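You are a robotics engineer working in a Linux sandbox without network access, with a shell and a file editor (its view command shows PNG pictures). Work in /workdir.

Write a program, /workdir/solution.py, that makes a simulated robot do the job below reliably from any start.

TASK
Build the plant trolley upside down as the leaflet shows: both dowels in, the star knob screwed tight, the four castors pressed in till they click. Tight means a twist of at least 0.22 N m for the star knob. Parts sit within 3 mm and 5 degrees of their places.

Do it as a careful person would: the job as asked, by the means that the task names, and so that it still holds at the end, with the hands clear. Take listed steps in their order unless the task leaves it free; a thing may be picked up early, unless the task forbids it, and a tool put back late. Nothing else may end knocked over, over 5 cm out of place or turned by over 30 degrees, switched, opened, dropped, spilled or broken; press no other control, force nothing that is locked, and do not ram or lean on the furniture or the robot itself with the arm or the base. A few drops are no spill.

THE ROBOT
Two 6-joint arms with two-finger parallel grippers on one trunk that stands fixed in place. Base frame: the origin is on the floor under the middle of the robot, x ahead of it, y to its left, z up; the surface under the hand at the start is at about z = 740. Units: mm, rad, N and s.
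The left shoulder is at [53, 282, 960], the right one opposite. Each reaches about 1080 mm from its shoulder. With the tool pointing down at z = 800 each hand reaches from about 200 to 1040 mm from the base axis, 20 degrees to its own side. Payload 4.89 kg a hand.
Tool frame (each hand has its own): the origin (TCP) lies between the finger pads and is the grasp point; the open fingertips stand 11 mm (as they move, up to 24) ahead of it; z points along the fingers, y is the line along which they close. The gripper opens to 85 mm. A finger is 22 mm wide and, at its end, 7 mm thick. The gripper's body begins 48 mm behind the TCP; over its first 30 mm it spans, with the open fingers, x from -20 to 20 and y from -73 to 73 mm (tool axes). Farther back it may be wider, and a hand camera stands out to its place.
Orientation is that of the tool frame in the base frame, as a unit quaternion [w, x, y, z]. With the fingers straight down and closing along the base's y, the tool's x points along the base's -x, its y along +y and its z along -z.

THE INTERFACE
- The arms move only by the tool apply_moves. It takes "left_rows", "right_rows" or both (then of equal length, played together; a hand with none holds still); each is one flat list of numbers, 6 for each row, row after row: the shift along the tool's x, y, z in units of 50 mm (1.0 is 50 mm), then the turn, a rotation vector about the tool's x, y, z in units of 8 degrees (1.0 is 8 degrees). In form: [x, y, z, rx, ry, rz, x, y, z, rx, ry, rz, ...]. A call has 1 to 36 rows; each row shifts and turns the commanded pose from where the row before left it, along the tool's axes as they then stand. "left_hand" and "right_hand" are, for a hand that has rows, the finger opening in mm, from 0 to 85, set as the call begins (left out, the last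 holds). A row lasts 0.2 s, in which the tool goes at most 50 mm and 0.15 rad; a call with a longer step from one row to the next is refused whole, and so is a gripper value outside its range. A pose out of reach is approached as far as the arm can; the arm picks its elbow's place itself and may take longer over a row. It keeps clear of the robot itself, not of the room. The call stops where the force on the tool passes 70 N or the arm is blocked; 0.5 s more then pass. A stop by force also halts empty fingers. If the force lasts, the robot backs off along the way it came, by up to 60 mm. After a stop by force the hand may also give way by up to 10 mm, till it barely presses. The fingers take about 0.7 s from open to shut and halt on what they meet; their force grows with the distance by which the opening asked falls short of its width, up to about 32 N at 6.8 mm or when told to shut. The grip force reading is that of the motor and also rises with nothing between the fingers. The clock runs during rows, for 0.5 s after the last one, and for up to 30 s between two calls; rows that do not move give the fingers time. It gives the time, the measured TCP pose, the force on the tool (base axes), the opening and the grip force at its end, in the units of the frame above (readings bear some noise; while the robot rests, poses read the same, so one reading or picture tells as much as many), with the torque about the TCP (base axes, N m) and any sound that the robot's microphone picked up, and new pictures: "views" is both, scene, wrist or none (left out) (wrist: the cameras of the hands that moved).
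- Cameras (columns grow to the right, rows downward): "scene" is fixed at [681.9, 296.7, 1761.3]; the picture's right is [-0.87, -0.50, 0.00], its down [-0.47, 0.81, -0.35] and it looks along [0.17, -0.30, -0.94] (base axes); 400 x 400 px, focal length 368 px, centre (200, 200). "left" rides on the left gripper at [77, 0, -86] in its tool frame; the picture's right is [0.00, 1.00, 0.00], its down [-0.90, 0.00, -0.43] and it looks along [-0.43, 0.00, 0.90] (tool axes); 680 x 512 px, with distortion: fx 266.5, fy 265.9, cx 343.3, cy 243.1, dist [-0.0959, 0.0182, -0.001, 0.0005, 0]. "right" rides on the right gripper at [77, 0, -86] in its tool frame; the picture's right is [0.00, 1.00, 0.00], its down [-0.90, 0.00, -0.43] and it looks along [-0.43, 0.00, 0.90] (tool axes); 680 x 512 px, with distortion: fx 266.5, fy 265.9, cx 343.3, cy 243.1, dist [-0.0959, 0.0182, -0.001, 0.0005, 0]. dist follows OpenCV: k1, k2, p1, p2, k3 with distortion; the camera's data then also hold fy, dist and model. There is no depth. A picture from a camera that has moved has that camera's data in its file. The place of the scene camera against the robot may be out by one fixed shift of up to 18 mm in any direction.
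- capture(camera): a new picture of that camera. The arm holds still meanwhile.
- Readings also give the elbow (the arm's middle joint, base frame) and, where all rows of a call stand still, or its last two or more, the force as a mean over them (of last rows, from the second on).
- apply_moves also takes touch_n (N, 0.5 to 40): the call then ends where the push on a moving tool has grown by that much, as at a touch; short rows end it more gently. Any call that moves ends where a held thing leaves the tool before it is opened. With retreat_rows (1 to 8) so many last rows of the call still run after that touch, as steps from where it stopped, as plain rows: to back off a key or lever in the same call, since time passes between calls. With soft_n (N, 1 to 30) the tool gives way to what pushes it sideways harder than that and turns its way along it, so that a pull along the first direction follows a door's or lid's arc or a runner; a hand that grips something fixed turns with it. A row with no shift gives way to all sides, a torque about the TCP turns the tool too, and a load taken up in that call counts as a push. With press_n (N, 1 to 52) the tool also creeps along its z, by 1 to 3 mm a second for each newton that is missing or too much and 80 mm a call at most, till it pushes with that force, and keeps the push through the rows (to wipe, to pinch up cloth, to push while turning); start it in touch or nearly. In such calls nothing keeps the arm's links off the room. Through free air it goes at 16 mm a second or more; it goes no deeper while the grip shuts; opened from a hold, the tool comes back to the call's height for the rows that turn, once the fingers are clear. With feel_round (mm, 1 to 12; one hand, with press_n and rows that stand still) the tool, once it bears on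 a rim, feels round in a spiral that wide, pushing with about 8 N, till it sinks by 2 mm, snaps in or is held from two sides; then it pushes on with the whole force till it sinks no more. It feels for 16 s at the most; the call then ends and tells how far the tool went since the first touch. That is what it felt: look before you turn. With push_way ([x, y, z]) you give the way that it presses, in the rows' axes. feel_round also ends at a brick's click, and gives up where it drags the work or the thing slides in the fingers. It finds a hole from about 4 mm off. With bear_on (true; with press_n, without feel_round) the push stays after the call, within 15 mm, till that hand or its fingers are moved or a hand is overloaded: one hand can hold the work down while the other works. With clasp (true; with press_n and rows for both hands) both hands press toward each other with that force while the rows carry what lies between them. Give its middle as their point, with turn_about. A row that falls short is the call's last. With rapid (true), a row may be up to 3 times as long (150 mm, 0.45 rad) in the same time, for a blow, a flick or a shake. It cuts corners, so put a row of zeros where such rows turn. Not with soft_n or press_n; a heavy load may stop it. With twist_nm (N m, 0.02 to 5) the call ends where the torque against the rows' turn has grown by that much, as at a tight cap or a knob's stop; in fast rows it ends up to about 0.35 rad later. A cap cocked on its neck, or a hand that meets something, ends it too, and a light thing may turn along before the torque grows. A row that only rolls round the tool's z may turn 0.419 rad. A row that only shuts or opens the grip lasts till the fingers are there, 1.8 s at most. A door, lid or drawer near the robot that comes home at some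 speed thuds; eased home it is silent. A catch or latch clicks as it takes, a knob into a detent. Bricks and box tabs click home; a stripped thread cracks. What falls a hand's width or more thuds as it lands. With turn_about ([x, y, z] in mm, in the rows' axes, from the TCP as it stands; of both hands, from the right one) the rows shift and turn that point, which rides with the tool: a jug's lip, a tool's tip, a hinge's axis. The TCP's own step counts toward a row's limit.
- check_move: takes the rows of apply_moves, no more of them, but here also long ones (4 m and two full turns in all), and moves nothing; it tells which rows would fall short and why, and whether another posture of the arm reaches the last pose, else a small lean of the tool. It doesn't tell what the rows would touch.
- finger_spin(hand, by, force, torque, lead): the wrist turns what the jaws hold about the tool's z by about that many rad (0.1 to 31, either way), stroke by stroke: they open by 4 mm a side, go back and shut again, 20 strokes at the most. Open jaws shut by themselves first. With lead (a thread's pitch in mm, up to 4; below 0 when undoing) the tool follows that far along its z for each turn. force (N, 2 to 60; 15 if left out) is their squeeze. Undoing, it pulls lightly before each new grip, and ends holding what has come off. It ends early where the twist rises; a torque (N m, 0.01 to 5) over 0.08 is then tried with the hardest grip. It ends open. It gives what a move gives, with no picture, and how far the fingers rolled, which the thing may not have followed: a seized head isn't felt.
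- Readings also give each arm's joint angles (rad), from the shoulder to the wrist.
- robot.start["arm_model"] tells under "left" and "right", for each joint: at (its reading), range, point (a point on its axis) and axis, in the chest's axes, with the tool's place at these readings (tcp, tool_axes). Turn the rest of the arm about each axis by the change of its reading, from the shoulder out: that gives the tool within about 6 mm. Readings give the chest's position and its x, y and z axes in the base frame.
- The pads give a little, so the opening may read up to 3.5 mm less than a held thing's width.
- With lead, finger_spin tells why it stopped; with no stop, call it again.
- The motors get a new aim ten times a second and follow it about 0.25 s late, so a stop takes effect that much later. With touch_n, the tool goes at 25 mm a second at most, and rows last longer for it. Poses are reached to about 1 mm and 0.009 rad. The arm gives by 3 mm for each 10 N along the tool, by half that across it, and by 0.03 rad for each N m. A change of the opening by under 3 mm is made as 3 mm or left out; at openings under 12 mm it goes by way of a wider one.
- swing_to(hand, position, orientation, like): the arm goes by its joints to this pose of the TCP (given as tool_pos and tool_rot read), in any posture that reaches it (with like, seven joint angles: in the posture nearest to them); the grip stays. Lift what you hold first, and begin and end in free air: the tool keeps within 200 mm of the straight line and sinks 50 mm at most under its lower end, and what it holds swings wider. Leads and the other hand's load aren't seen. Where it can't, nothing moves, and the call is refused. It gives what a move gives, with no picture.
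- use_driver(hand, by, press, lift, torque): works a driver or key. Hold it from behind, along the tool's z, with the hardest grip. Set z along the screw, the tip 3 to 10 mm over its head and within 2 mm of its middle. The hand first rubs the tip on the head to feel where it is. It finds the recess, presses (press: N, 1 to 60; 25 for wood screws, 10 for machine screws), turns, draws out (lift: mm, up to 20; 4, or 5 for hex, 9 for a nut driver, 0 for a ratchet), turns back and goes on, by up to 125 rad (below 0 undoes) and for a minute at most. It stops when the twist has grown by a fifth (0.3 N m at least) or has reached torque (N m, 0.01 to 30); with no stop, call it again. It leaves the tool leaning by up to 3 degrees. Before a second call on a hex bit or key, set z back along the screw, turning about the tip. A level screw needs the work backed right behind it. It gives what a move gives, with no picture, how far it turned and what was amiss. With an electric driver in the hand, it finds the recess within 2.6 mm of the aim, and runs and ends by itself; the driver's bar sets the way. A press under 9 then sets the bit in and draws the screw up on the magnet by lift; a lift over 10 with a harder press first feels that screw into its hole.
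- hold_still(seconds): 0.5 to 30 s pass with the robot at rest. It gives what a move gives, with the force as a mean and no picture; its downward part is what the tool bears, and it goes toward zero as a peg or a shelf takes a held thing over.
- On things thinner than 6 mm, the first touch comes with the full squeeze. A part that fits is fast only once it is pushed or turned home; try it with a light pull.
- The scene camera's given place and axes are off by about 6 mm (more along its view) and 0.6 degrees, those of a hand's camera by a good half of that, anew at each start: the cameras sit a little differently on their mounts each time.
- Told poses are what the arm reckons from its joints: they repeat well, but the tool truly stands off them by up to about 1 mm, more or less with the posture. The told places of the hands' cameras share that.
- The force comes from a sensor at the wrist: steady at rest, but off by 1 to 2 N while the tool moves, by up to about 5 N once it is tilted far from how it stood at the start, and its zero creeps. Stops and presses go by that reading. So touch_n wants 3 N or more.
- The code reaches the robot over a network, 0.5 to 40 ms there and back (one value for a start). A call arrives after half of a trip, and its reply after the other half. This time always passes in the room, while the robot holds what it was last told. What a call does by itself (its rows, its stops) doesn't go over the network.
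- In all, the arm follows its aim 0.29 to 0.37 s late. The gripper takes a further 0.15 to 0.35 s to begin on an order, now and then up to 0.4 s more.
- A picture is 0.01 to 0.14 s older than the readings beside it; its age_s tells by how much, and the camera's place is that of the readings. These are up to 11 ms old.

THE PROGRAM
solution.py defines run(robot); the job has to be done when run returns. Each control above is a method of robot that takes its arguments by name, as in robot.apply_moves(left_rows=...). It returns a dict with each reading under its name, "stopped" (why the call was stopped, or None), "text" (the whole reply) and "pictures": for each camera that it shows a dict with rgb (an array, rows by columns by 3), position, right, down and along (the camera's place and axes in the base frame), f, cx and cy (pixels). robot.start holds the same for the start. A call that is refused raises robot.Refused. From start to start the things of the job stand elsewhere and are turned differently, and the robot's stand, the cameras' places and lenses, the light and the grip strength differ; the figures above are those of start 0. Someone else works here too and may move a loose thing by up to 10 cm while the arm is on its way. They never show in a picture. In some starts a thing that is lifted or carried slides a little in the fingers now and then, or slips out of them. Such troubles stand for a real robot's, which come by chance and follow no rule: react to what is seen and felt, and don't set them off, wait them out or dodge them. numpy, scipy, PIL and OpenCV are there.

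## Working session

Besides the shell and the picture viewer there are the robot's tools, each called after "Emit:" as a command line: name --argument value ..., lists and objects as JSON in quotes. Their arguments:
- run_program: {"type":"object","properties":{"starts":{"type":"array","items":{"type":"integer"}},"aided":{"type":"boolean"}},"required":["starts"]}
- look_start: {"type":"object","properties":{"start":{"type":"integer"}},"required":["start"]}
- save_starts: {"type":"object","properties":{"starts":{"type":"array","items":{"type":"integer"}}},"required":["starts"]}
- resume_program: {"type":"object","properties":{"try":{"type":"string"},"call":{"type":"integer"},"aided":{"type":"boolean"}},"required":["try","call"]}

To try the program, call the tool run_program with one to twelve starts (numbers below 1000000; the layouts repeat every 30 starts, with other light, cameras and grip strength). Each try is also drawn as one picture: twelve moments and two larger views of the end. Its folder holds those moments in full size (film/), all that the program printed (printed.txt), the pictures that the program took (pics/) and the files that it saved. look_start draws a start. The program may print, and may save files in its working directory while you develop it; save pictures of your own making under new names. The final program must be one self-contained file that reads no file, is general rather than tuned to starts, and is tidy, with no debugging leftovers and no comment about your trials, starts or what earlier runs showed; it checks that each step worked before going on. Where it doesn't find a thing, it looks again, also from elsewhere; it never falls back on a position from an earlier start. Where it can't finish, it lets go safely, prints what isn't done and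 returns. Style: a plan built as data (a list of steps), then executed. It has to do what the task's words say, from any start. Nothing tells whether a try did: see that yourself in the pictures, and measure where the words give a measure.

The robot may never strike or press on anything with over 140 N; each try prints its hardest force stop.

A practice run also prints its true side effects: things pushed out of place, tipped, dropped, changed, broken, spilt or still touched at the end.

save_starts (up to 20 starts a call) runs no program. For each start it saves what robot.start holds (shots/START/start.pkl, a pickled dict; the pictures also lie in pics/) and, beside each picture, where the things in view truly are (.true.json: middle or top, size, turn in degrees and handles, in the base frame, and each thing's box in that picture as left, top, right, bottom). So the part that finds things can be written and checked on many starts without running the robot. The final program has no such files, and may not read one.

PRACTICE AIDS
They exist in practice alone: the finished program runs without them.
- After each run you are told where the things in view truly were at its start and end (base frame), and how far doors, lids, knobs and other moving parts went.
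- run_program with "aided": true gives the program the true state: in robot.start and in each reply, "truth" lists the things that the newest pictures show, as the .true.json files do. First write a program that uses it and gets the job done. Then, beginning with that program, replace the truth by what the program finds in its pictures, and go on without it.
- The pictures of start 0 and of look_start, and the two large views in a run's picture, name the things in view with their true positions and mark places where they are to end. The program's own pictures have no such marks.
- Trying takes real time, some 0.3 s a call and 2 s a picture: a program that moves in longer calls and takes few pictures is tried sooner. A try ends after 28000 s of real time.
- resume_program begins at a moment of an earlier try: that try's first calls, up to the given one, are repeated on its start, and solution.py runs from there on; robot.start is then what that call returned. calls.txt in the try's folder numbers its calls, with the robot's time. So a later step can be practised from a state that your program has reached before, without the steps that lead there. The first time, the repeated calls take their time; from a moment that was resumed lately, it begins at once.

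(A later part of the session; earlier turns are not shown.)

```bash
cd /workdir && cat src/a_geometry.py src/b_shapes.py src/c_parts.py
```

```text
"""Builds the plant trolley upside down: dowels, crossed battens, star knob, castors.

Each part is found by fitting its shape to the hand cameras' pictures. The plan at the end of
the file says where each part goes and how it is made fast there. Units: mm, N, degrees.
"""
from dataclasses import dataclass, replace
from functools import cached_property, lru_cache
from itertools import product

import cv2
import numpy as np
from scipy.ndimage import maximum_filter
from scipy.spatial import ConvexHull
from scipy.spatial.transform import Rotation

TABLE = 740.0
ALONG, ACROSS, UP = np.eye(3)


class Trouble(Exception):
    """A step did not work out; the message says what was seen or felt."""


# ------------------------------------------------------------------ geometry

def norm(vectors):
    return np.linalg.norm(vectors, axis=-1)


def unit(vectors):
    return vectors / (norm(vectors)[..., None] + 1e-12)


def wrap(angle, period=360.0):
    return (angle + period / 2) % period - period / 2


def shift(*offset):
    """Poses are 4 x 4 matrices; this one only moves."""
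    pose = np.eye(4)
    pose[:3, 3] = np.ravel(offset)
    return pose


def turn(vector):
    """The pose that turns by this rotation vector, given in degrees."""
    pose = np.eye(4)
    pose[:3, :3] = cv2.Rodrigues(np.radians(np.asarray(vector, float)))[0]
    return pose


def raised(pose, height):
    return shift(0, 0, height) @ pose


def turn_about(point, vector):
    return shift(point) @ turn(vector) @ shift(-point)


def turn_of(pose):
    return Rotation.from_matrix(pose[:3, :3]).as_rotvec(degrees=True)


def place(pose):
    return pose[..., :3, 3]


def carry(pose, points):
    return points @ np.swapaxes(pose[..., :3, :3], -1, -2) + place(pose)[..., None, :]


def inverse(pose):
    return np.linalg.inv(pose)


def bearing(vectors):
    return np.degrees(np.arctan2(vectors[..., 1], vectors[..., 0]))


def tilt_of(pose):
    return np.degrees(np.arccos(np.clip(pose[2, 2], -1, 1)))


def swing_onto(direction, other):
    """The rotation vector of the least turn from one direction to the other."""
    return unit(np.cross(direction, other)) * np.degrees(np.arccos(np.clip(direction @ other, -1, 1)))


def attitude(azimuth, lean):
    """Tool pointing down and leaning toward the azimuth, jaws level, camera in front."""
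    return turn(azimuth * UP) @ turn(-lean * ACROSS) @ turn(180 * ALONG)


# -------------------------------------------------------------------- shapes

def box(xs, ys, zs):
    return np.array(list(product(xs, ys, zs)), float)


def ring(radius, z=0.0, count=24, first=0.0):
    """Points round the z axis; the radius may differ from point to point."""
    angles = np.radians(first + np.arange(count) * 360 / count)
    return np.c_[radius * np.cos(angles), radius * np.sin(angles), np.full(count, z)]


def drum(radius, low, high, count=24, first=0.0):
    return np.vstack([ring(radius, low, count, first), ring(radius, high, count, first)])


def edge(a, b, normals):
    """Marks along a straight edge. A mark is a point, the stretch that it stands for and its two faces' normals."""
    count = int(np.ceil(norm(b - a) ** 0.75 / 1.6))
    return np.array([[a + (b - a) * (i + 0.5) / count, (b - a) / count, *normals] for i in range(count)])


def rim(diameter, pose):
    """Marks round the mouth of a hole whose axis is the pose's z."""
    out = ring(1.0) @ pose[:3, :3].T
    normal = np.tile(pose[:3, 2], (len(out), 1))
    return np.stack([place(pose) + out * diameter / 2, np.cross(normal, out) * np.pi * diameter / len(out), normal, -out], 1)


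class Solid:
    """A convex piece of a shape."""

    def __init__(self, corners):
        hull = ConvexHull(corners)
        self.corners = hull.points[hull.vertices]
        self.faces = np.unique(hull.equations.round(5), axis=0)
        marks = []
        for face, (triangle, neighbours) in enumerate(zip(hull.simplices, hull.neighbors)):
            for k, other in enumerate(neighbours):
                normals = hull.equations[[face, other], :3]
                if other > face and normals[0] @ normals[1] < 0.9999:
                    marks.append(edge(*hull.points[np.delete(triangle, k)], normals))
        self.marks = np.vstack(marks)

    def heights(self, points):
        return self.faces[:, :3] @ points.T + self.faces[:, 3:]

    def hides(self, points, eye, margin):
        """Which of the points have this piece, grown by the margin, between them and the eye."""
        heights = self.heights(points)
        rise = self.heights(eye[None]) - heights + 1e-9
        crossing = (margin - heights) / rise
        return np.where(rise < 0, crossing, 0).max(0, initial=0) < np.where(rise > 0, crossing, 1).min(0, initial=1)


class Shape:
    """A form in its own axes: convex pieces, and the marks that a picture shows of it.

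    Standing upright, it may be sunk in a hole up to the height socket.
    """

    def __init__(self, pieces, marks=(), outlined=True, socket=-np.inf):
        self.solids, self.socket = [Solid(corners) for corners in pieces], socket
        edges = []
        for solid in self.solids:
            buried = [other.heights(solid.marks[:, 0]).max(0) < 0.05 for other in self.solids if other is not solid]
            edges.append(solid.marks[~np.any(buried + [np.zeros(len(solid.marks), bool)], 0)])
        self.points = np.vstack([*pieces, np.vstack(edges)[::4, 0]])
        self.radius = norm(self.points).max()
        self.marks = np.vstack([*marks, *edges] if outlined else marks)


def fingertip(gap):
    """How far the fingers' ends stand ahead of the TCP at this opening."""
    return np.sqrt(57.15 ** 2 - (gap / 2 - 6) ** 2) - 33


@lru_cache
def gripper(gap):
    """The gripper in the tool's axes. Its marks are the borders of the grey strips on the pads."""
    y, z = gap / 2, fingertip(gap)
    finger = [[box((-11, 11), (y, y + 7), (z - 37.5, z))],
              [box((-7.5, 7.5), (y + 7, y + 14), (z - 9,)), box((-7.5, 7.5), (y + 7, y + 19), (z - 44,))],
              [box((-19.5, 19.5), (y + 3, y + 16), (z - 50, z - 43)), box((-19.5, 19.5), (6, 20), (-88,))],
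              [box((-14, 14), (y + 8, y + 36), (z - 54, z - 43)), box((-14, 14), (30, 73), (-95,))]]
    palm = np.vstack([box((-18, 18), (-24, 24), (-48,)), box((-37, 37), (-40, 40), (-100, -75))])
    marks = []
    for side in (-1, 1):
        strip = box((11,), (side * (y + 1.64), side * (y + 6.69)), (z - 37.6, z - 3.7))
        marks += [edge(strip[a], strip[b], (ALONG, UP)) for a, b in ((0, 1), (2, 3), (0, 2), (1, 3)) + ((0, 2), (1, 3)) * 2]
    pieces = [np.vstack(piece) * [1, side, 1] for piece in finger for side in (-1, 1)]
    return Shape(pieces + [palm], marks, outlined=False)


@lru_cache
def hand_points(gap):
    """Points of the gripper, its camera and the wrist, for judging clearance."""
    y, z = gap / 2, fingertip(gap)
    tips = box((-11, -5, 5, 11), (-y - 7, -y, y, y + 7), (z - 10, z - 5, z))
    wrist = [ring(42, z, 12) for z in range(-270, -110, 30)]
    return np.vstack([tips, gripper(gap).points, box((55, 100), (-25, 0, 25), (-115, -75)), *wrist])


# --------------------------------------------------------------------- parts

@dataclass(eq=False)
class Grip:
    tool: np.ndarray        # the tool's pose in the part's axes, with the jaws shut on it
    approach: np.ndarray    # the same before they shut; if they stand askew, they turn the part
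    width: float
    cost: float             # how much less welcome it is than the best grip
    final: bool             # whether the part can be fitted with it, or only moved
    play: float = 20.0      # by so much the open jaws are wider than the part

    @property
    def opening(self):
        return min(round(self.width + self.play), 85)


@dataclass
class Pinch:
    """A way to take a part that lies awkwardly: the jaws close on one of the points, along one of the axes."""
    width: float
    points: list
    axes: list


def grips(rest, point, azimuths, leans, width, behind=0, on_pad=(-11, 0), cost=0.0, final=True):
    """Grips on a part that lies as rest says, with the camera on either side; the first lean is the best.

    The spot on_pad (across, and back from the tip) comes so far behind the point; by default it is
    the pads' lowest corner.
    """
    to_tcp = shift(-on_pad[0], 0, on_pad[1] - fingertip(width))
    found = []
    for azimuth, lean, roll in product(azimuths, leans, (0, 180)):
        spot = shift(point) @ turn(azimuth * UP) @ shift(-behind * ALONG) @ attitude(0, lean)
        tool = inverse(rest) @ spot @ to_tcp @ turn(roll * UP)
        found.append(Grip(tool, tool, width, cost + abs(lean - leans[0]) / 100, final))
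    return found


@dataclass(eq=False)
class Kind:
    """A kind of part. Its origin is the middle of its coloured pieces, and z is up once it is fitted."""
    name: str
    shape: Shape
    colour: tuple       # as seen where the gripper's palm reads 70
    coloured: int       # so many of the shape's first pieces have that colour
    period: int         # degrees about z after which it is the same again
    rests: list         # the ways it can lie on a flat top; it comes in the first
    foot: tuple = (0, 0, 0)     # the point that goes to the place named in the plan
    grips: list = ()
    pinches: list = ()
    twins: list = (np.eye(4),)  # turns that leave it the same, and so give more grips
    yaws: list = (0, 180)       # turns about z in which it may be fitted
    lays: list = ()             # how it may be laid down for a change of grip; it settles into the nearest rest
    stroke: float = 0.0         # the hand must be free to turn it so far, clockwise, where it is fitted

    def height(self, rest):
        return -carry(rest, self.shape.points)[:, 2].min()

    def levelled(self, pose):
        """The pose nearest to this one in which the part lies in one of its rests."""
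        ups = np.array([(rest @ twin)[2, :3] for rest in self.rests for twin in self.twins]) @ pose[:3, :3].T
        return turn_about(place(pose), swing_onto(ups[ups[:, 2].argmax()], UP)) @ pose


UPRIGHT, INVERTED, ON_SIDE, ON_OTHER_SIDE = (turn(angle * ALONG) for angle in (0, 180, 90, -90))
ANY_YAW = range(0, 360, 5)


def deck():
    shape = Shape([drum(125 / np.cos(np.pi / 8), -15, 0, 8, 22.5), drum(4, 0, 27)],
                  [rim(10.6, shift(x, 0, 0)) for x in (-60, 60)])
    return Kind("deck", shape, (156, 117, 92), 1, 180, [UPRIGHT])


def dowel():
    lying = turn(-90 * ACROSS)
    return Kind(
        "dowel", Shape([drum(5, -12.8, 12.8)], socket=-2), (205, 176, 118), 1, 10, [UPRIGHT, lying], (0, 0, -13),
        grips=grips(UPRIGHT, UP, [0], [35, 25, 45], 10, behind=3)
        + grips(lying, -4 * UP, [0], [40, 30, 50, 15], 10, behind=7, final=False),
        pinches=[Pinch(10, np.outer((-7, 0, 7), UP), ring(1, count=72)), Pinch(25.8, [np.zeros(3)], [UP])],
        twins=[flip @ turn(yaw * UP) for flip in (UPRIGHT, INVERTED) for yaw in range(0, 360, 10)],
        yaws=ANY_YAW, lays=[UPRIGHT, lying])


def batten(name, colour, notch_side, holes):
    """It lies along x; holes: {x: diameter}."""
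    sides = -20, 20
    pieces = [box((20.3, 120), sides, (-9, 9)), box((-120, -20.3), sides, (-9, 9)),
              box((-20.3, 20.3), sides, (0, -9 * notch_side))]
    rims = [rim(size, face @ shift(x, 0, 0 if x == 0 and side == notch_side else 9))
            for x, size in holes.items() for side, face in ((1, UPRIGHT), (-1, INVERTED))]
    square = (grips(UPRIGHT, -6 * UP, [0, 180], [40, 35, 45, 50, 55], 40, behind=43)
              + grips(UPRIGHT, -6 * UP, [0, 180], [40, 20], 40, cost=0.5, final=False))
    askew = [replace(grip, approach=turn_about(place(grip.tool), slant * UP) @ grip.tool, cost=grip.cost + abs(slant) / 60)
             for grip, slant in product(square, range(-18, 19, 6))]
    on_edge = [grip for rest in (ON_SIDE, ON_OTHER_SIDE) for grip in
               grips(rest, 8 * UP, [0, 180], [10, 25], 18, behind=45, cost=0.5, final=False)]
    along = np.outer((-100, -75, -40, 40, 75, 100), ALONG)
    return Kind(
        name, Shape(pieces, rims), colour, 3, 180, [UPRIGHT, INVERTED, ON_SIDE, ON_OTHER_SIDE], (0, 0, -9),
        grips=askew + on_edge,
        pinches=[Pinch(40, along, [ACROSS]), Pinch(18, [*along + 10 * ACROSS, *along - 10 * ACROSS], [UP])],
        lays=[turn(angle * ALONG) for angle in (0, 43, -43, 108, -108)])


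def knob():
    outline = ring(17.3 + 3.1 * np.cos(np.radians(np.arange(72) * 30)), count=72)
    lobes = [np.vstack([np.roll(outline, 6 - 12 * k, 0)[[0, 3, 4, 5, 6, 7, 8, 9, 12]], np.zeros(3)]) for k in range(6)]
    shape = Shape([np.vstack([lobe - 6.3 * UP, lobe + 6.3 * UP]) for lobe in lobes] + [drum(11.5, -16.7, -6.3)])
    return Kind(
        "star knob", shape, (84, 84, 85), 7, 60, [UPRIGHT, INVERTED, ON_SIDE, turn(59 * ALONG)], (0, 0, -16.7),
        grips=grips(UPRIGHT, -14 * UP, [0], [45, 50], 35.5, behind=1)
        + grips(UPRIGHT, np.zeros(3), [90], range(0, 360, 15), 40.5, on_pad=(0, 2), cost=0.5, final=False),
        pinches=[Pinch(35.5, [np.zeros(3)], ring(1, count=6, first=30)), Pinch(23, [-12 * UP], ring(1, count=72)),
                 Pinch(23, ring(6, -5.2, 6), [UP])],
        twins=[turn(yaw * UP) for yaw in range(0, 360, 60)],
        yaws=range(0, 360, 2), lays=[UPRIGHT, INVERTED, ON_SIDE], stroke=60)


def castor():
    """Its stem points down and its wheel trails along x."""
    foot = np.array([-11, 0, -31])
    legs = [np.vstack([foot + box((-11.5, 13.7), ys, (8.6,)), *(carry(ON_SIDE, ring(8, -y, 6)) for y in ys)])
            for ys in ((9.7, 11.2), (-11.2, -9.7))]
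    shape = Shape([carry(ON_SIDE, drum(19.8, -7.6, 7.6, 32)), carry(ON_SIDE, drum(13.1, -7.8, 7.8)), *legs,
                   foot + drum(13.3, 0, 8.6), foot + drum(3, -15, 0, 12)], socket=-32)
    by_fork = (grips(UPRIGHT, foot + [9, 0, 12], [0, 180], [50, 45, 55, 60, 64], 23)
               + grips(UPRIGHT, np.zeros(3), [0], range(0, 360, 15), 23, on_pad=(0, 14), cost=0.7))
    by_tread = [grip for rest, stem in ((ON_SIDE, 90), (ON_OTHER_SIDE, -90)) for grip in
                grips(rest, -10 * UP, [stem], [38, 32, 44], 39.5, behind=4, cost=0.5)
                + grips(rest, -10 * UP, stem + np.array([-25, 25, 155, 180, 205]), [35, 20], 39.5, 3, cost=0.7, final=False)]
    tip, round_stem = foot - 15 * UP, ring(1, count=72)
    rests = [UPRIGHT, ON_SIDE, ON_OTHER_SIDE, turn(58 * ACROSS), turn(-102 * ACROSS)]
    return Kind(
        "castor", shape, (190, 92, 80), 1, 360, rests, foot, grips=by_fork + by_tread,
        pinches=[Pinch(23, [np.zeros(3), foot / 2], [ACROSS]), Pinch(39.5, [np.zeros(3)], carry(ON_SIDE, round_stem)),
                 Pinch(26.4, [foot + 4 * UP], round_stem), Pinch(6, [foot - 9 * UP], round_stem),
                 Pinch(67.5, [0.3 * tip], [unit(tip)])],
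        yaws=ANY_YAW, lays=rests[1:])


DECK, DOWEL, KNOB, CASTOR = deck(), dowel(), knob(), castor()
LOWER = batten("lower batten", (212, 201, 172), 1, {-100: 8.8, -60: 11.2, 0: 9, 60: 11.2, 100: 8.8})
UPPER = batten("upper batten", (203, 175, 130), -1, {-100: 8.8, 0: 9, 100: 8.8})
MAT_COLOUR, TABLE_COLOUR = (101, 108, 113), (215, 202, 172)


class Thing:
    """A part in the room. Once fitted it rides on its base, and moves with that."""

    def __init__(self, kind, pose, shape=None):
        self.kind, self.shape = kind, shape or kind.shape
        self.base, self.riders, self.own_pose = None, [], pose
        self.support = 0.0      # the share of its marks that the last fit found in the pictures

    @property
    def pose(self):
        return self.base.pose @ self.own_pose if self.base else self.own_pose

    @pose.setter
    def pose(self, pose):
        self.own_pose = inverse(self.base.pose) @ pose if self.base else pose

    @property
    def at(self):
        return place(self.pose)

    def pieces(self):
        return [carry(self.pose, solid.corners) for solid in self.shape.solids]

    def take_on(self, rider):
        rider.base, rider.own_pose = self, inverse(self.pose) @ rider.pose
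        self.riders.append(rider)
```

```bash
cd /workdir && cat src/d_vision.py src/e_arms.py
```

```text
# -------------------------------------------------------------------- vision

def paint(canvas, pixels, value):
    cv2.fillConvexPoly(canvas, cv2.convexHull(np.round(pixels * 16).astype(np.int32)), float(value), shift=4)


def tone(rgb):
    """Redness, blueness and brightness, in logarithms."""
    return np.log(np.maximum(rgb, 1)) @ np.float32([[1, 0, 1 / 3], [-1, -1, 1 / 3], [0, 1, 1 / 3]])


def bell(offsets, spread):
    return np.exp(-0.5 * ((offsets / spread) ** 2).sum(-1)).astype(np.float32)


class View:
    """A picture from a hand's camera."""

    def __init__(self, picture, arm):
        self.arm, self.hand = arm, Thing(None, arm.pose, gripper(round(arm.gap)))
        self.told = shift(picture["position"])
        axes = np.transpose([picture["right"], picture["down"], picture["along"]])
        self.told[:3, :3] = Rotation.from_matrix(axes).as_matrix()
        self.focal = np.array([picture["f"], picture.get("fy", picture["f"])])
        self.centre = np.array([picture["cx"], picture["cy"]])
        self.distortion = picture.get("dist", np.zeros(5))
        self.image = cv2.GaussianBlur(picture["rgb"].astype(np.float32), (0, 0), 0.7)

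    @property
    def camera(self):
        return self.told @ self.arm.mount

    def project(self, points):
        camera = self.camera
        x, y, z = np.moveaxis((points - place(camera)) @ camera[:3, :3], -1, 0)
        x, y = x / np.maximum(z, 1.0), y / np.maximum(z, 1.0)
        k1, k2, p1, p2, k3 = self.distortion
        r2 = np.minimum(x * x + y * y, 4.0)
        scale = 1 + r2 * (k1 + r2 * (k2 + r2 * k3)) + 2 * (p2 * x + p1 * y)
        return np.stack([x * scale + p2 * r2, y * scale + p1 * r2], -1) * self.focal + self.centre

    def outline(self, thing, others):
        """The points and tangents of those marks of the thing that this view should show."""
        eye = place(self.camera)
        points, tangents, first, second = np.swapaxes(thing.shape.marks @ thing.pose[:3, :3].T, 0, 1)
        points = points + thing.at
        facing = [((eye - points) * normals).sum(1) > 0 for normals in (first, second)]
        sharp = (first * second).sum(1) < 0.6
        pixels, size = self.project(points), np.array(self.image.shape[1::-1])
        keep = ((facing[0] != facing[1]) | (sharp & facing[0])) & np.all((pixels > 6) & (pixels < size - 7), 1)
        if tilt_of(thing.pose) < 20:
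            keep &= thing.shape.marks[:, 0, 2] > thing.shape.socket
        points, tangents = points[keep], tangents[keep]
        rays, shown = unit(points - eye), np.ones(len(points), bool)
        for cover in {thing, self.hand, *others}:
            offset = cover.at - eye
            near = np.flatnonzero(offset @ offset - (rays @ offset) ** 2 < cover.shape.radius ** 2)
            if len(near):
                local = carry(inverse(cover.pose), np.vstack([eye, points[near]]))
                margin = -0.1 if cover is thing else 0.8
                shown[near] &= ~np.any([solid.hides(local[1:], local[0], margin) for solid in cover.shape.solids], 0)
        return points[shown], tangents[shown]

    def measure(self, points, tangents, window):
        """For each mark: pixels to the nearest edge, that edge's strength, pixels per mm of shift, its weight."""
        pixels = self.project(points)
        stretches = self.project(points + tangents) - pixels
        normals = unit(stretches) @ [[0, 1], [-1, 0]]
        steps = np.arange(-window - 1, window + 1.1, 0.5)
        grid = (pixels[:, None] + normals[:, None] * steps[:, None]).astype(np.float32)
        profile = cv2.remap(self.image, grid, None, cv2.INTER_CUBIC, borderMode=cv2.BORDER_REPLICATE)
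        slope = norm(profile[:, 2:] - profile[:, :-2])
        left, middle, right = slope[:, :-2], slope[:, 1:-1], slope[:, 2:]
        merit = np.sqrt(middle) * np.exp(-(steps[2:-2] / window) ** 2) * ((middle >= left) & (middle > right))
        best = np.arange(len(points)), merit.argmax(1)
        fine = (left - right)[best] / np.minimum((left + right - 2 * middle)[best], -1e-3) / 4
        strength = np.clip((middle[best] - 2.5) / 10, 0, 1) * (merit[best] > 0)
        gain = ((self.project(points + 0.1 * np.eye(3)[:, None]) - pixels) * normals).sum(2).T * 10
        return steps[2:-2][best[1]] + np.clip(fine, -0.3, 0.3), strength, gain, np.minimum(norm(stretches), 7) / 4

    @cached_property
    def tones(self):
        return tone(self.image)

    def match(self, colour):
        """How well each pixel has the colour. The gripper's palm tells the light."""
        middle = self.image.shape[1] // 2
        palm = np.median(self.image[-70:-10, middle - 30:middle + 30], (0, 1))
        spread = [0.033, 0.05, 0.27] + np.abs(tone(np.array(colour))) * [0.15, 0.1, 0]
        return bell(self.tones - tone(np.minimum(np.array(colour) * palm / 70, 252)), spread)

    @cached_property
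    def off_mat(self):
        """How much each pixel differs from the mat as this picture shows it."""
        mat = self.match(MAT_COLOUR) > 0.6
        return 1 - bell(self.tones - np.median(self.tones[mat], 0), [0.04, 0.05, 0.18]) if mat.mean() > 0.01 else 1

    def layers(self, values, known):
        """Two layers: the values where the picture is free of the hand and the known things, and where it is."""
        free = np.ones_like(values)
        for thing in (self.hand, *known):
            for corners in thing.pieces():
                paint(free, self.project(corners), 0)
        free = cv2.erode(free, np.ones((5, 5)))
        return np.dstack([values * free, free])

    def flatten(self, layers, xs, ys, z):
        """The layers as they lie on a level plane, x down the rows."""
        points = np.dstack([*np.meshgrid(xs, ys, indexing="ij"), np.full((len(xs), len(ys)), z)])
        return cv2.remap(layers, self.project(points).astype(np.float32), None, cv2.INTER_LINEAR)


def leverage(frame, points, gain):
    """Pixels that the points move for each mm along and each degree about the frame's axes."""
    axes = frame[:3, :3]
    return np.c_[gain @ axes, np.radians(np.cross(points - place(frame), gain)) @ axes]


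def fit(sightings, slack, others=(), windows=(5, 3, 2, 2), mount_slack=None, nudge=0.0):
    """Moves things till their marks lie on the edges in the pictures, and notes their support.

    sightings: (thing, view) pairs. slack: for each thing that may move, how far it is likely to be
    off (mm along and degrees about the base's axes; the tool's, if it is held). With mount_slack the
    camera's mount is fitted too. The fit begins so far off the first thing's pose as nudge says.
    """
    arm = sightings[0][1].arm
    frames = {thing: arm.pose if thing is arm.load else shift(thing.at) for thing in slack}
    start, mount = {thing: thing.pose for thing in slack}, arm.mount
    spread = np.r_[np.ravel(list(slack.values())), mount_slack or [1e-3] * 6]
    change = np.zeros(len(spread))
    change[:6] = nudge

    def apply():
        moves = [shift(x[:3]) @ turn(x[3:]) for x in change.reshape(-1, 6)]
        for thing, move in zip(slack, moves):
            thing.pose = frames[thing] @ move @ inverse(frames[thing]) @ start[thing]
        if mount_slack:
            arm.mount = mount @ moves[-1]

    apply()
    for window in windows:
        rows, misses, hits = [np.diag(1 / spread)], [-change / spread], {thing: np.array([0.0, 3.0]) for thing, _ in sightings}
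        for thing, view in sightings:
            points, tangents = (np.vstack(column) for column in zip(*(view.outline(part, others) for part in (thing, *thing.riders))))
            if len(points) == 0:
                continue
            miss, strength, gain, length = view.measure(points, tangents, window)
            row = np.zeros((len(points), len(spread)))
            row[:, -6:] = -leverage(view.camera, points, gain)
            if thing in slack:
                first = 6 * list(slack).index(thing)
                row[:, first:first + 6] = leverage(frames[thing], points, gain)
            weight = np.sqrt(length * strength / (1 + (3 * miss / window) ** 2))
            rows.append(row * weight[:, None])
            misses.append(miss * weight)
            hits[thing] += length @ (strength * np.exp(-(miss / 1.3) ** 2)), length.sum()
        change += np.linalg.lstsq(np.vstack(rows), np.concatenate(misses), rcond=None)[0]
        apply()
    for thing, (found, total) in hits.items():
        thing.support = found / total


def refine(thing, views, slack, others):
    """Fits one thing, also from starts some way off; one of those must do clearly better to count."""
    start, results = thing.pose, []
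    for nudge in [np.zeros(6)] + [sign * 1.3 * step for step in np.diag(slack) if step.max() > 2.5 for sign in (-1, 1)]:
        thing.pose = start
        fit([(thing, view) for view in views], {thing: slack}, others, (6, 4, 3, 2, 2), nudge=nudge)
        results.append((thing.support - 0.04 * nudge.any(), thing.support, thing.pose))
    _, thing.support, thing.pose = max(results, key=lambda result: result[0])


def locate(thing, views, others):
    """Fits a thing that is not held. It is taken to lie level unless the pictures say otherwise."""
    before = Thing(thing.kind, thing.kind.levelled(thing.pose))
    refine(thing, views, [4] * 6, others)
    after = Thing(thing.kind, thing.kind.levelled(thing.pose))
    rest = [other for other in others if other is not thing]
    for level in (before, after):
        fit([(level, view) for view in views], {level: [4, 4, 4, 0.05, 0.05, 4]}, rest, (6, 4, 3, 2, 2))
    level = max(before, after, key=lambda level: level.support)
    if level.support > thing.support - 0.06:
        thing.pose, thing.support = level.pose, level.support


def seat_camera(view):
    """A first correction of the camera's mount, from where the picture shows the open pads."""
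    mounts = [shift(offset) for offset in product(range(-9, 10, 3), range(-9, 10, 3), range(-12, 13, 4))]
    for windows, keep in (((5, 3, 2), 60), ((9, 6, 4, 3, 2, 2), 1)):
        results = []
        for view.arm.mount in mounts:
            fit([(view.hand, view)], {}, windows=windows, mount_slack=[6, 6, 8, 0.01, 0.01, 0.01])
            results.append((view.hand.support, view.arm.mount))
        mounts = [mount for _, mount in sorted(results, key=lambda result: -result[0])[:keep]]
    view.arm.mount = mounts[0]


def stencil(kind, pose, cell):
    """A filter that answers 1 where the kind's colour lies as this pose shows it from above, with none around."""
    half = int(kind.shape.radius / cell) + 4
    inside = np.zeros((2 * half + 1, 2 * half + 1), np.float32)
    for index, corners in sorted(enumerate(Thing(kind, pose).pieces()), key=lambda piece: piece[1][:, 2].max()):
        paint(inside, corners[:, 1::-1] / cell + half, index < kind.coloured)
    around = cv2.dilate(inside, cv2.getStructuringElement(cv2.MORPH_ELLIPSE, (7, 7))) - inside
    return inside / inside.sum() - around / around.sum()


def hunches(kind, rests, views, centre, reach, known):
    """Rough poses, best first, at which the views show the kind's colour in its shape."""
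    cell = np.clip(kind.shape.radius / 25, 1.5, 6)
    xs, ys = (np.arange(-far, far, cell) + middle for far, middle in zip(reach, centre))
    alike = [thing for thing in known if norm(np.subtract(thing.kind.colour, kind.colour)) < 55]
    layers = [view.layers(view.match(kind.colour) * view.off_mat, alike) for view in views]

    @lru_cache
    def plane(z):
        total = sum(view.flatten(layer, xs, ys, z) for view, layer in zip(views, layers))
        return total[..., 0] / (total[..., 1] + 0.3)

    found = []
    for rest in rests:
        period = kind.period if abs(rest[2, 2]) > 0.99 else 360
        poses = [turn(yaw * UP) @ rest for yaw in range(0, period, 4 if kind.shape.radius > 100 else 15)]
        lift = max(corners[:, 2].max() for corners in Thing(kind, rest).pieces()[:kind.coloured]) / 2
        levels = 8 * (round((TABLE + kind.height(rest) + lift) / 8) + np.arange(8))
        scores, heights = [], []
        for pose in poses:
            kernel = stencil(kind, pose, cell)
            stack = np.array([cv2.filter2D(plane(z), -1, kernel, borderType=cv2.BORDER_CONSTANT) for z in levels])
            scores.append(stack.max(0))
            heights.append(stack.argmax(0).astype(np.uint8))
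        scores = np.array(scores)
        for k, i, j in np.argwhere((scores > 0.08) & (scores == maximum_filter(scores, (3, 7, 7), mode="wrap"))):
            found.append((scores[k, i, j], shift(xs[i], ys[j], levels[heights[k][i, j]] - lift) @ poses[k]))
    return sorted(found, key=lambda hunch: -hunch[0])


def search(kind, rests, views, centre, reach, known, tries=10):
    """The best match of the kind within reach (x, y) of the centre, or None."""
    matches, best = [], 0.0
    for score, pose in hunches(kind, rests, views, centre, reach, known)[:tries]:
        thing, weight = Thing(kind, pose), score ** 0.3
        if 0.8 * weight < best:
            break
        best_views = sorted(views, key=lambda view: -len(view.outline(thing, known)[0]) / norm(thing.at - place(view.camera)))[:4]
        fit([(thing, view) for view in best_views], {thing: [6] * 6}, known, (9, 6, 4, 3, 2, 2))
        matches.append((weight, thing, best_views))
        best = max(best, weight * thing.support)
    found = []
    for weight, thing, best_views in sorted(matches, key=lambda match: -match[0] * match[1].support)[:3]:
        if thing.support > 0.25 and weight * thing.support > 0.7 * best:
            locate(thing, best_views, known)
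            found += [(weight * thing.support, thing)] * int(thing.support > 0.45)
    return max(found, key=lambda match: match[0])[1] if found else None


# ---------------------------------------------------------------------- arms

STILL = np.zeros(6)


class Arm:
    """One arm: its reach, its last readings and the pose that it was last told (aim)."""

    def __init__(self, robot, side):
        self.robot, self.side = robot, side
        model = robot.start["arm_model"][side]
        points, axes = np.array(model["point"]), np.array(model["axis"])
        self.shoulder = robot.start["chest position"] + points[0] @ robot.start["chest axes"]
        self.offset = (points[5] - points[0]) @ axes[1]
        self.length = norm(np.cross(np.diff(points[[0, 3, 4]], axis=0), axes[1])).sum()
        self.link = abs((points[6] - points[5]) @ axes[5])
        self.hand = (model["tcp"] - points[5]) @ model["tool_axes"][2]
        self.roll_limit = np.degrees(model["range"][6][1])
        self.mount = np.eye(4)      # how the camera stands off its told place
        self.load = self.grip = self.hold = None    # the held thing, its grip and its pose in the tool's axes
        self.origin = None          # the pose from which that thing was taken
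        self.dropped, self.heard = [], ""
        self.read(robot.start)
        self.aim = self.pose

    def read(self, reply):
        def value(name):
            return np.array(reply[f"{self.side}_{name}"], float)
        self.pose = shift(value("tool_pos"))
        self.pose[:3, :3] = Rotation.from_quat(np.roll(value("tool_rot"), -1)).as_matrix()
        self.force, self.torque, self.gap = value("contact_force"), value("ft_torque"), float(value("finger_gap"))
        self.stopped = reply["stopped"]
        self.heard += reply.get("heard") or ""

    def posture(self, tools):
        """For tool poses: the arm's bearing, the reach to spare, the last joint's roll and the wrist's height."""
        pointing = tools[..., :3, 2]
        wrist = place(tools) - self.hand * pointing - self.shoulder
        swing = np.radians(bearing(wrist)) - np.arcsin(np.clip(self.offset / norm(wrist[..., :2]), -1, 1))
        sideways = np.stack([-np.sin(swing), np.cos(swing), 0 * swing], -1)
        link = unit(np.cross(pointing, sideways))
        wrist = wrist - self.link * link
        roll = bearing(np.einsum("...i,...ij->...j", -link, tools[..., :3, :2]))
        return np.degrees(swing), self.length - norm(np.cross(wrist, sideways)), roll, wrist[..., 2] + self.shoulder[2]

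    def strain(self, tools):
        """What it costs to work in these poses: nothing far from every limit, infinite beyond one."""
        _, spare, roll, height = self.posture(tools)
        margins = np.array([(spare - 7) / 30, (self.roll_limit - 2.5 - np.abs(roll)) / 6,
                            (height - TABLE - 80) / 40, (tools[..., 2, 2] + 0.28) / -0.25])
        return np.where(margins.min(0) < 0, np.inf, 0.3 * np.maximum(1 - margins, 0).sum(0))

    def reaches(self, tool):
        _, spare, roll, _ = self.posture(tool)
        return spare > 1.5 and abs(roll) < self.roll_limit - 0.5

    def facing(self, point, angle, lean):
        """An attitude at the point, turned off the arm's own bearing to the side that the wrist is on."""
        roll = self.posture(self.aim)[2]
        side = -np.sign(roll if abs(roll) > 60 else self.shoulder[1])
        return attitude(self.posture(shift(point) @ attitude(0, 0))[0] + side * angle, lean)

    def drawn_in(self, tools):
        """A row of poses, each moved toward the shoulder as far as it and its neighbours need."""
        inward = unit((self.shoulder - place(tools)) * [1, 1, 0])
        steps = np.arange(0, 400, 4)
        trials = np.repeat(tools[None], len(steps), 0)
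        trials[..., :3, 3] += steps[:, None, None] * inward
        needed = steps[(self.posture(trials)[1] > 7).argmax(0)]
        order = np.arange(len(tools))
        tools = tools.copy()
        tools[:, :3, 3] += (needed - 20 * np.abs(order[:, None] - order)).max(1)[:, None] * inward
        return tools

    def route(self, goal):
        """Poses from the aim to the goal, turning the way round that the last joint allows."""
        ends = np.array([self.aim, goal])
        swing, _, roll, _ = self.posture(ends)
        about = np.diff(swing + roll)[0]
        yaw = about + wrap(np.diff(bearing(ends[:, :3, 1]))[0] - about)
        tip = turn_of(inverse(self.aim) @ turn(-yaw * UP) @ goal)
        way = place(goal) - place(self.aim)
        shares = np.linspace(0, 1, 2 + int(max(norm(way) / 35, np.hypot(yaw, norm(tip)) / 7.5)))
        return self.drawn_in(np.array([shift(share * way) @ turn_about(place(self.aim), share * yaw * UP)
                                       @ self.aim @ turn(share * tip) for share in shares]))

    def rows_to(self, goal, step):
        """Rows for a straight move of the aim to the goal. They are rounded as the robot would round them."""
        start, move = self.aim, inverse(self.aim) @ goal
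        way, swing, rows = place(move), turn_of(move), []
        for share in np.linspace(0, 1, 2 + int(max(norm(way) / step, norm(swing) / 8) * 0.98))[1:]:
            row = inverse(self.aim) @ start @ shift(share * way) @ turn(share * swing)
            row = np.r_[place(row), turn_of(row)].round(1)
            self.aim = self.aim @ shift(row[:3]) @ turn(row[3:])
            rows.append(row / [50, 50, 50, 8, 8, 8])
        return rows

    def move(self, *goals, step=45, wait=0, rest=2, jaws=None, **options):
        """Straight through the goals, with still rows before (wait) and after (rest)."""
        rows = [STILL] * wait + [row for goal in goals for row in self.rows_to(goal, step)] + [STILL] * rest
        if jaws is not None:
            options[f"{self.side}_hand"] = float(jaws)
        for first in range(0, len(rows), 36):
            options[f"{self.side}_rows"] = np.ravel(rows[first:first + 36]).tolist()
            self.read(self.robot.apply_moves(**options))
            if self.stopped:
                self.aim = self.pose
                break
        if self.load:
            self.load.pose = self.pose @ self.hold
            if self.gap < self.grip.width - 6 or "left the tool" in (self.stopped or ""):
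                self.dropped.append(self.load)
                self.load = None
                raise Trouble(f"the {self.dropped[-1].kind.name} slipped out of the fingers")

    def deviation(self):
        """How far the measured pose stands off the aim, in mm or about as many degrees."""
        error = inverse(self.aim) @ self.pose
        return max(norm(place(error)), 1.3 * norm(turn_of(error)))

    def trim(self, allowed=0.45):
        """In free air: takes out a deviation that is more than allowed."""
        goal = self.aim
        for _ in range(2):
            if self.deviation() > allowed:
                self.aim = self.pose
                self.move(goal)

    @property
    def push(self):
        """How far the aim lies under the measured pose."""
        return place(self.pose)[2] - place(self.aim)[2]

    def ease(self):
        """Takes the downward push off."""
        if self.push > 1:
            self.move(raised(self.aim, self.push - 0.5), step=8)

    def look(self):
        return View(self.robot.capture(camera=self.side)["pictures"][self.side], self)
```

```bash
cd /workdir && cat src/f_floor.py src/g_planner.py src/i_plan.py src/z_dev.py
```

```text
# --------------------------------------------------------------------- floor

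def disc(radius):
    return cv2.getStructuringElement(cv2.MORPH_ELLIPSE, (2 * round(radius / Floor.CELL) + 1,) * 2)


class Floor:
    """Heights on a grid over the table: those that are known (sure) and those that are feared."""
    CELL = 2.5
    XS, YS = np.arange(200, 1400, CELL), np.arange(-900, 900, CELL)

    def __init__(self):
        self.ground = np.full((len(self.XS), len(self.YS)), TABLE, np.float32)
        self.clutter = self.ground + 60
        self.bare = np.zeros(self.ground.shape, np.uint8)
        self.furnish([])

    def cells(self, points):
        return (points[..., :2] - [self.XS[0], self.YS[0]]) / self.CELL

    def survey(self, views, things, deck):
        """Tells the mat that the deck lies on and the bare table by their colours. Anything else on the mat is a low holder."""
        def plain(colour, z):
            total = sum(view.flatten(view.layers(view.match(colour), things), self.XS, self.YS, z) for view in views)
            return cv2.morphologyEx(np.uint8(total[..., 0] > 0.2 * total[..., 1] + 0.01), cv2.MORPH_CLOSE, disc(3))

        mat_level = deck.at[2] - DECK.height(UPRIGHT)
        mat = plain(MAT_COLOUR, mat_level)
        patches, under_deck, extent = cv2.morphologyEx(mat, cv2.MORPH_OPEN, disc(5)), np.zeros_like(mat), np.zeros_like(mat)
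        paint(under_deck, self.cells(deck.pieces()[0])[:, ::-1], 1)
        labels = cv2.connectedComponents(patches | cv2.dilate(under_deck, disc(15)))[1]
        joined = (patches | under_deck) & np.uint8(labels == labels[under_deck > 0][0])
        paint(extent, cv2.boxPoints(cv2.minAreaRect(cv2.findNonZero(joined))), 1)
        table = cv2.morphologyEx(plain(TABLE_COLOUR, TABLE) & ~extent, cv2.MORPH_OPEN, disc(25))
        self.bare = cv2.morphologyEx(table | extent, cv2.MORPH_CLOSE, disc(20)) & ~extent
        holders = cv2.morphologyEx(extent & ~mat, cv2.MORPH_OPEN, disc(3))
        self.ground = np.where(extent, mat_level, TABLE).astype(np.float32)
        self.clutter = self.ground + np.float32(np.where(extent | self.bare, 17 * holders, 60))

    def furnish(self, things):
        """Puts these things, and no others, on the map."""
        tops = np.zeros_like(self.ground)
        for corners in sorted((corners for thing in things for corners in thing.pieces()), key=lambda c: c[:, 2].max()):
            paint(tops, self.cells(corners)[:, ::-1], corners[:, 2].max())
        self.sure = np.maximum(self.ground, tops)
        self.feared = np.maximum(self.clutter, cv2.dilate(tops, disc(3)))
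        self.shunned = cv2.dilate(self.feared, disc(20))

    def depth(self, heights, points):
        """How far the deepest of the points (along the last axis but one) lies under these heights."""
        i, j = np.moveaxis(np.clip(self.cells(points).round(), 0, np.array(heights.shape) - 1).astype(int), -1, 0)
        return (heights[i, j] - points[..., 2]).max(-1)

    def crowding(self, points):
        return np.maximum(self.depth(self.sure, points), 0) + np.clip(self.depth(self.feared, points) + 1, 0, 40) / 8

    def clearings(self, radius, near):
        """A few places near the point with room for a thing of that radius on the bare table."""
        room = cv2.distanceTransform(self.bare & (self.sure == TABLE), cv2.DIST_L2, 5) * self.CELL
        i, j = np.nonzero(room > min(radius, room.max() - 5))
        places, found = np.c_[self.XS[i], self.YS[j], np.full(len(i), TABLE)], []
        while len(places) and len(found) < 4 and room.max() > 30:
            found.append(places[norm(places - near).argmin()])
            places = places[norm(places - found[-1]) > 100]
        return found


# ------------------------------------------------------------ choosing grips

@dataclass
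class Transfer:
    """One arm takes the thing, which has the pose start, to the pose end: its goal or a place to lay it down."""
    cost: float
    arm: Arm
    grip: Grip
    thing: Thing
    start: np.ndarray
    end: np.ndarray
    final: bool


PAD_SPOTS = {(0, 9): 0.8, (0, 3.5): 1.1, (-8, 3): 1.3, (8, 3): 1.3}     # (across, back from the tip): cost
REGRIP = 2.5    # what it costs to lay a thing down and take it anew


def effort(arm, opening, tools, floor, blind=0.5, failures=()):
    """What it costs to grip in these tool poses; more with slanting jaws, the camera underneath, or like a failure."""
    cost = arm.strain(tools) + blind * (tools[..., 2, 0] < -0.1) + 6 * np.maximum(np.abs(tools[..., 2, 1]) - 0.15, 0)
    reached = np.isfinite(cost)
    cost[reached] += floor.crowding(carry(tools[reached], hand_points(opening)))
    for failure in failures:
        cost += 2 * np.exp(-(((tools - failure) / [0.4, 0.4, 0.4, 20]) ** 2).sum((-1, -2)))
    return cost


def fitting_effort(arm, grip, goals, stroke, floor):
    if not grip.final:
        return np.full(len(goals), np.inf)
    tools = np.array([goals @ turn(-angle * UP) @ grip.tool for angle in {0, stroke}])
    unbroken = np.ptp(arm.posture(tools)[2], axis=0) < 150
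    return np.where(unbroken, effort(arm, grip.opening, tools, floor, blind=3).sum(0), np.inf)


def makeshift_grips(arm, thing, floor, failures):
    """For each of its pinches, the grips that best suit the thing where it lies now. They serve only to move it."""
    hands = np.array([attitude(azimuth, lean) @ turn(tip * ALONG) @ turn(roll * UP) for azimuth, lean, tip, roll in
                      product(range(0, 360, 8), (0, 15, 30, 40, 50, 60), (0, -10, 10), (0, 180))])
    hands = turn(-turn_of(thing.pose)) @ hands
    found = []
    for pinch in thing.kind.pinches:
        axes = np.vstack([pinch.axes, np.negative(pinch.axes)])
        swings = np.array([swing_onto(hand[:3, 1], axes[(axes @ hand[:3, 1]).argmax()]) for hand in hands])
        near = norm(swings) < 15
        askew = np.array([shift(point) @ hand for point in pinch.points for hand in hands[near]]).reshape(-1, 4, 4)
        square = np.array([shift(point) @ turn(swing) @ hand for point in pinch.points
                           for hand, swing in zip(hands[near], swings[near])]).reshape(-1, 4, 4)
        misfit = np.tile(norm(swings[near]), len(pinch.points)) / 25
        for (across, back), spot_cost in PAD_SPOTS.items():
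            to_tcp = shift(-across, 0, back - fingertip(pinch.width))
            x, y, z = np.moveaxis(carry(inverse(square @ to_tcp), thing.shape.points), -1, 0)
            in_the_way = (np.abs(x) < 13) & (z < fingertip(pinch.width) + 1.5) & (np.abs(y) > pinch.width / 2 + 1.2) | (z < -40)
            for play, play_cost in ((20, 0.0), (10, 0.5)):
                grip = Grip(None, None, pinch.width, spot_cost + play_cost, False, play)
                cost = effort(arm, grip.opening, thing.pose @ askew @ to_tcp, floor, failures=failures) + misfit
                cost[in_the_way.any(1)] = np.inf
                found += [replace(grip, tool=square[i] @ to_tcp, approach=askew[i] @ to_tcp, cost=grip.cost + misfit[i])
                          for i in np.argsort(cost)[:3] if np.isfinite(cost[i])]
    return found


def best_transfer(arms, things, goal, floor, everything, failures):
    """The cheapest first leg that brings one of the things (all of a kind) with its foot to the goal, or None.

    If no grip suits both ends well, the thing is laid on the table, as often as needed, for a change of grip.
    """
    kind = things[0].kind
    twins = np.array(kind.twins)
    goals = np.array([goal @ turn(yaw * UP) @ shift(np.negative(kind.foot)) for yaw in kind.yaws])

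    def cheapest(ways, ends, end_costs, final):
        options = []
        for thing in things:
            floor.furnish([other for other in everything if other is not thing])
            starts = thing.pose @ twins
            for (arm, grip), end_cost in zip(ways, end_costs):
                tools = starts @ grip.approach
                cost = effort(arm, grip.opening, tools, floor, failures=failures) + grip.cost
                if np.isfinite(cost.min() + end_cost.min(initial=np.inf)):
                    now, first, last = (arm.posture(poses)[2] for poses in (arm.aim, tools[:, None], ends @ grip.tool))
                    cost = cost[:, None] + end_cost + np.abs(first - now) / 2000 + np.abs(last - first) / 400
                    i, j = np.unravel_index(cost.argmin(), cost.shape)
                    options.append(Transfer(cost[i, j], arm, grip, thing, starts[i], ends[j], final))
        return sorted(options, key=lambda option: option.cost)[:1]

    ways = list(product(arms, kind.grips))
    floor.furnish(everything)
    fitting = np.array([fitting_effort(arm, grip, goals, kind.stroke, floor) for arm, grip in ways])
    options = cheapest(ways, goals, fitting, True)
    if options and options[0].cost < REGRIP:
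        return options[0]

    floor.furnish([other for other in everything if other not in things[:1]])
    ways += [(arm, grip) for arm in arms for grip in makeshift_grips(arm, things[0], floor, failures)]
    floor.furnish(everything)
    spots = floor.clearings(kind.shape.radius + 35, np.mean([arm.shoulder for arm in arms], 0) + 660 * ALONG)
    lays = np.reshape([shift(spot + kind.height(rest) * UP) @ turn(yaw * UP) @ rest
                       for spot, rest, yaw in product(spots, kind.lays, range(0, 360, 20))], (-1, 4, 4))
    laying = np.array([effort(arm, grip.opening, lays @ grip.tool, floor) for arm, grip in ways])
    laying = np.minimum(laying, 2 + laying / 10) + REGRIP
    settled = np.reshape([kind.levelled(lay) for lay in lays], (-1, 1, 4, 4))
    taking = np.array([effort(arm, grip.opening, settled @ twins @ grip.tool, floor).min(1) + grip.cost
                       for arm, grip in ways[:len(fitting)]])
    onward = np.full(len(lays), 12.0)
    for _ in range(3):
        rest_of_way = np.c_[fitting, laying[:len(fitting)] + onward].min(1)
        onward = np.minimum(onward, (taking + rest_of_way[:, None]).min(0))
    options += cheapest(ways, lays, laying + onward, False)
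    return min(options, key=lambda option: option.cost, default=None)


# ---------------------------------------------------------------------- plan

@dataclass
class Step:
    name: str
    kind: Kind
    places: list        # for each part: what it is fitted to, and where its foot ends in that part's axes
    entry: float        # so far above that it first meets the work
    fasten: callable
    rest: float = 0.0   # so far above that it rests before it is made fast
    yaw: float = 0.0


PLAN = [
    Step("put in the dowels", DOWEL, [(DECK, (x, 0, -10)) for x in (-60, 60)], 10, Cell.push_home),
    Step("lay the lower batten over stud and dowels", LOWER, [(DECK, (0, 0, 0))], 27, Cell.push_home),
    Step("lay the upper batten across it", UPPER, [(LOWER, (0, 0, -9))], 27, Cell.push_home, yaw=90),
    Step("screw the star knob tight", KNOB, [(DECK, (0, 0, 18))], 9, Cell.screw_tight, rest=7.5),
    Step("press in the castors", CASTOR, [(batten, (x, 0, 9)) for batten in (LOWER, UPPER) for x in (-100, 100)],
         15, Cell.click_in, rest=3),
]


def run(robot):
    cell = Cell(robot, [step.kind for step in PLAN for _ in step.places])
    to_do = list(PLAN)
    try:
        cell.calibrate()
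        cell.survey()
        while to_do:
            cell.carry_out(to_do[0])
            print("done:", to_do.pop(0).name)
    except (Trouble, robot.Refused) as trouble:
        print(f"stopped: {trouble}; not done:", ", ".join(step.name for step in to_do))
        cell.recover()
    for arm in cell.arms:
        try:
            cell.park(arm)
        except (Trouble, robot.Refused) as trouble:
            print(trouble)


# ================= development only
import pickle, time, traceback
np.set_printoptions(precision=1, suppress=True, linewidth=220)
LOG, TRUTH, CALLS = [], [], [0]
NAMES = {"deck": "trolley deck", "dowel": "locating dowel", "castor": "stem castor"}
TRUE_CENTRE = {"deck": (0, 0, 6), "star knob": (0, 0, -5.2), "castor": (-2.25, 0, -13.1)}
DROPS = {}      # {kind name: number of practice drops}
SEED = None
STOP_AFTER = None
import builtins, random
OUT = open("dev.txt", "w")
def print(*a):
    builtins.print(*a, file=OUT, flush=True)
    s = " ".join(map(str, a))
    if not s.startswith(("  ", "PLAN", "done")): builtins.print(s[:600])
def six(M): return np.r_[place(M), turn_of(M)]
def true_off(thing):
    c = carry(thing.pose, np.array([TRUE_CENTRE.get(thing.kind.name, (0, 0, 0))], float))[0]
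    s = f"{thing.kind.name} at {thing.at} yaw {bearing(thing.pose[:3,0]):.1f} tilt {tilt_of(thing.pose):.1f} sup {thing.support:.2f}"
    t = [x for x in TRUTH if x["name"] == NAMES.get(thing.kind.name, thing.kind.name)]
    if not t: return s
    x = min(t, key=lambda x: norm(np.array(x["centre"]) - c))
    d = c - x["centre"]
    return s + f" | err {d} true yaw {x['yaw']} tilt {x['tilt']}" + (" <<<<" if norm(d) > 2.5 else "")
class Spy:
    def __init__(s, r): s.r = r; s.start = r.start; s.Refused = r.Refused
    def __getattr__(s, n):
        def f(**k):
            o = getattr(s.r, n)(**k); CALLS[0] += 1; s.last = o
            if n == "capture":
                t = o.get("truth"); TRUTH[:] = (t["things"] if isinstance(t, dict) else t) or []
            return o
        return f
def say(arm, tag):
    print(f"  [{CALLS[0]} {arm.robot.last['clock']:.0f}s] {arm.side[0]} {tag} p{place(arm.pose)} e{place(arm.pose)-place(arm.aim)} er{turn_of(arm.pose@inverse(arm.aim))} F{arm.force} {"T"+str(arm.torque.round(2).tolist()) if VERBOSE[0] else ""} gap {arm.gap} spare {arm.posture(arm.pose)[1]:.0f} roll {arm.posture(arm.pose)[2]:.0f}", (arm.stopped or "").split("): ")[-1][:50 if "touch" in tag else 90], arm.heard)
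def hook(owner, name, before=None, after=None):
    old = getattr(owner, name) if owner else globals()[name]
    def new(*a, **k):
        if before: before(*a, **k)
        r = old(*a, **k)
        if after: after(r, *a, **k)
        return r
    setattr(owner, name, new) if owner else globals().__setitem__(name, new)
def logged(view, arm):
    pic = arm.robot.last["pictures"][arm.side]
    LOG.append(dict(hand=arm.side, pic={**pic, "rgb": cv2.imencode(".png", pic["rgb"])[1]}, p=place(arm.pose), R=arm.pose[:3, :3], gap=arm.gap, truth=list(TRUTH), mount=arm.mount, call=CALLS[0],
                    things=[(t.kind.name, t.pose) for t in CELL[0].things], load=arm.load and (arm.load.kind.name, arm.hold)))
CELL = []
hook(Cell, "__init__", after=lambda r, c, *a: CELL.append(c))
hook(Arm, "look", after=logged)
def surveyed(r, c):
    for a in c.arms: print("  mount", a.side, six(a.mount).round(2).tolist())
    for t in c.things: print("  found", t.kind.name, t.at, round(bearing(t.pose[:3, 0]), 1), round(tilt_of(t.pose), 1), round(t.support, 2))
    print("  missing", [k.name for k, _ in c.missing], "views", len(LOG), "cpu", round(time.process_time()))
    if STOP_AFTER == "survey": raise KeyboardInterrupt
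hook(Cell, "survey", after=surveyed)
def chosen(t, *a):
    if not t: return
    g = t.grip; f = lambda T: f"az {bearing(T[:3,2]):.0f} lean {180-tilt_of(T):.0f} cam {T[2,0]:.1f} spare {t.arm.posture(T)[1]:.0f} roll {t.arm.posture(T)[2]:.0f}"
    print(f"PLAN {t.thing.kind.name} {t.thing.at} {t.arm.side} cost {t.cost:.2f} w {g.width} play {g.play} gc {g.cost:.1f} askew {norm(turn_of(inverse(g.tool)@g.approach)):.0f} | {f(t.start@g.approach)} -> {place(t.end)} {f(t.end@g.tool)}", "" if t.final else "LAY DOWN")
hook(None, "best_transfer", after=chosen)
_locate = locate
def locate(thing, views, others):
    _locate(thing, views, others)
    if CELL and thing in CELL[0].things: print(f"  v{len(LOG)-1} located", true_off(thing))
hook(Cell, "check_hold", before=lambda c, a, v: setattr(a, "h0", a.hold), after=lambda r, c, a, v: print(f"  v{len(LOG)-1} hold d{six(a.hold@inverse(a.h0))}", true_off(a.load)))
WORK=[0]
hook(Cell,"offer",before=lambda c,a,s,w,seat:WORK.__setitem__(0,w))
_refine = refine
def refine(thing, views, slack, others):
    p = thing.pose; _refine(thing, views, slack, others)
    if CELL and thing in CELL[0].fitted and (len(views)==1 and thing is WORK[0] or thing.support<.6): print(f"  v{len(LOG)-1} work d{thing.at-place(p)}", true_off(thing))
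_move = Arm.move
RNG = random.Random()
def move(arm, *g, **k):
    if arm.load and DROPS.get(arm.load.kind.name, 0) > 0 and not getattr(arm.load, "fell", 0) and "touch_n" not in k and (k.get("step") == 8 and k.get("rest") == 0 and RNG.random() < 0.35 or len(g) > 4):
        DROPS[arm.load.kind.name] -= 1; arm.load.fell = 1
        n = RNG.randrange(2, len(g) - 1) if len(g) > 4 else 1
        _move(arm, *g[:n], **{**k, "rest": 0})
        thing = arm.load; arm.load = None
        _move(arm, *g[n:n + 2], jaws=min(85, arm.gap + 30), rest=3)
        thing.pose = arm.pose @ arm.hold; arm.dropped.append(thing)
        raise Trouble(f"PRACTICE DROP of the {thing.kind.name} near {thing.at}")
    try: _move(arm, *g, **k)
    finally:
        quiet = "twist_nm" in k and not arm.stopped or (k.get("jaws") and k.get("wait") == 5) or (k.get("touch_n") == 8 and not arm.stopped)
        if not quiet and (arm.stopped or k.get("jaws") == 0 or "touch_n" in k or "press_n" in k or k.get("step") == 4 or arm.heard or norm(place(arm.pose) - place(arm.aim)) > 2 and k.get("rest") != 0 or (VERBOSE[0] and len(g) == 1)):
            say(arm, " ".join(f"{a}={b}" for a, b in k.items() if a in ("jaws", "touch_n", "press_n", "twist_nm")))
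            if "snap" not in arm.heard: arm.heard = ""
Arm.move = move
VERBOSE = [0]
_screw = Cell.screw_tight
def screw(c, a, h):
    VERBOSE[0] = 1
    try: _screw(c, a, h)
    finally: VERBOSE[0] = 0
PLAN[3].fasten = screw
hook(Cell, "confirm", before=lambda c, a, *r: setattr(a, "heard", ""))
_run = run
def run(robot):
    seed = SEED or int(time.time() * 1000) % 100000; RNG.seed(seed); print("  seed", seed)
    try: _run(Spy(robot))
    except KeyboardInterrupt: pass
    except Exception: print(traceback.format_exc())
    finally:
        print("calls", CALLS[0], "views", len(LOG), "cpu", round(time.process_time()))
        pickle.dump(LOG, open("log.pkl", "wb"))
```

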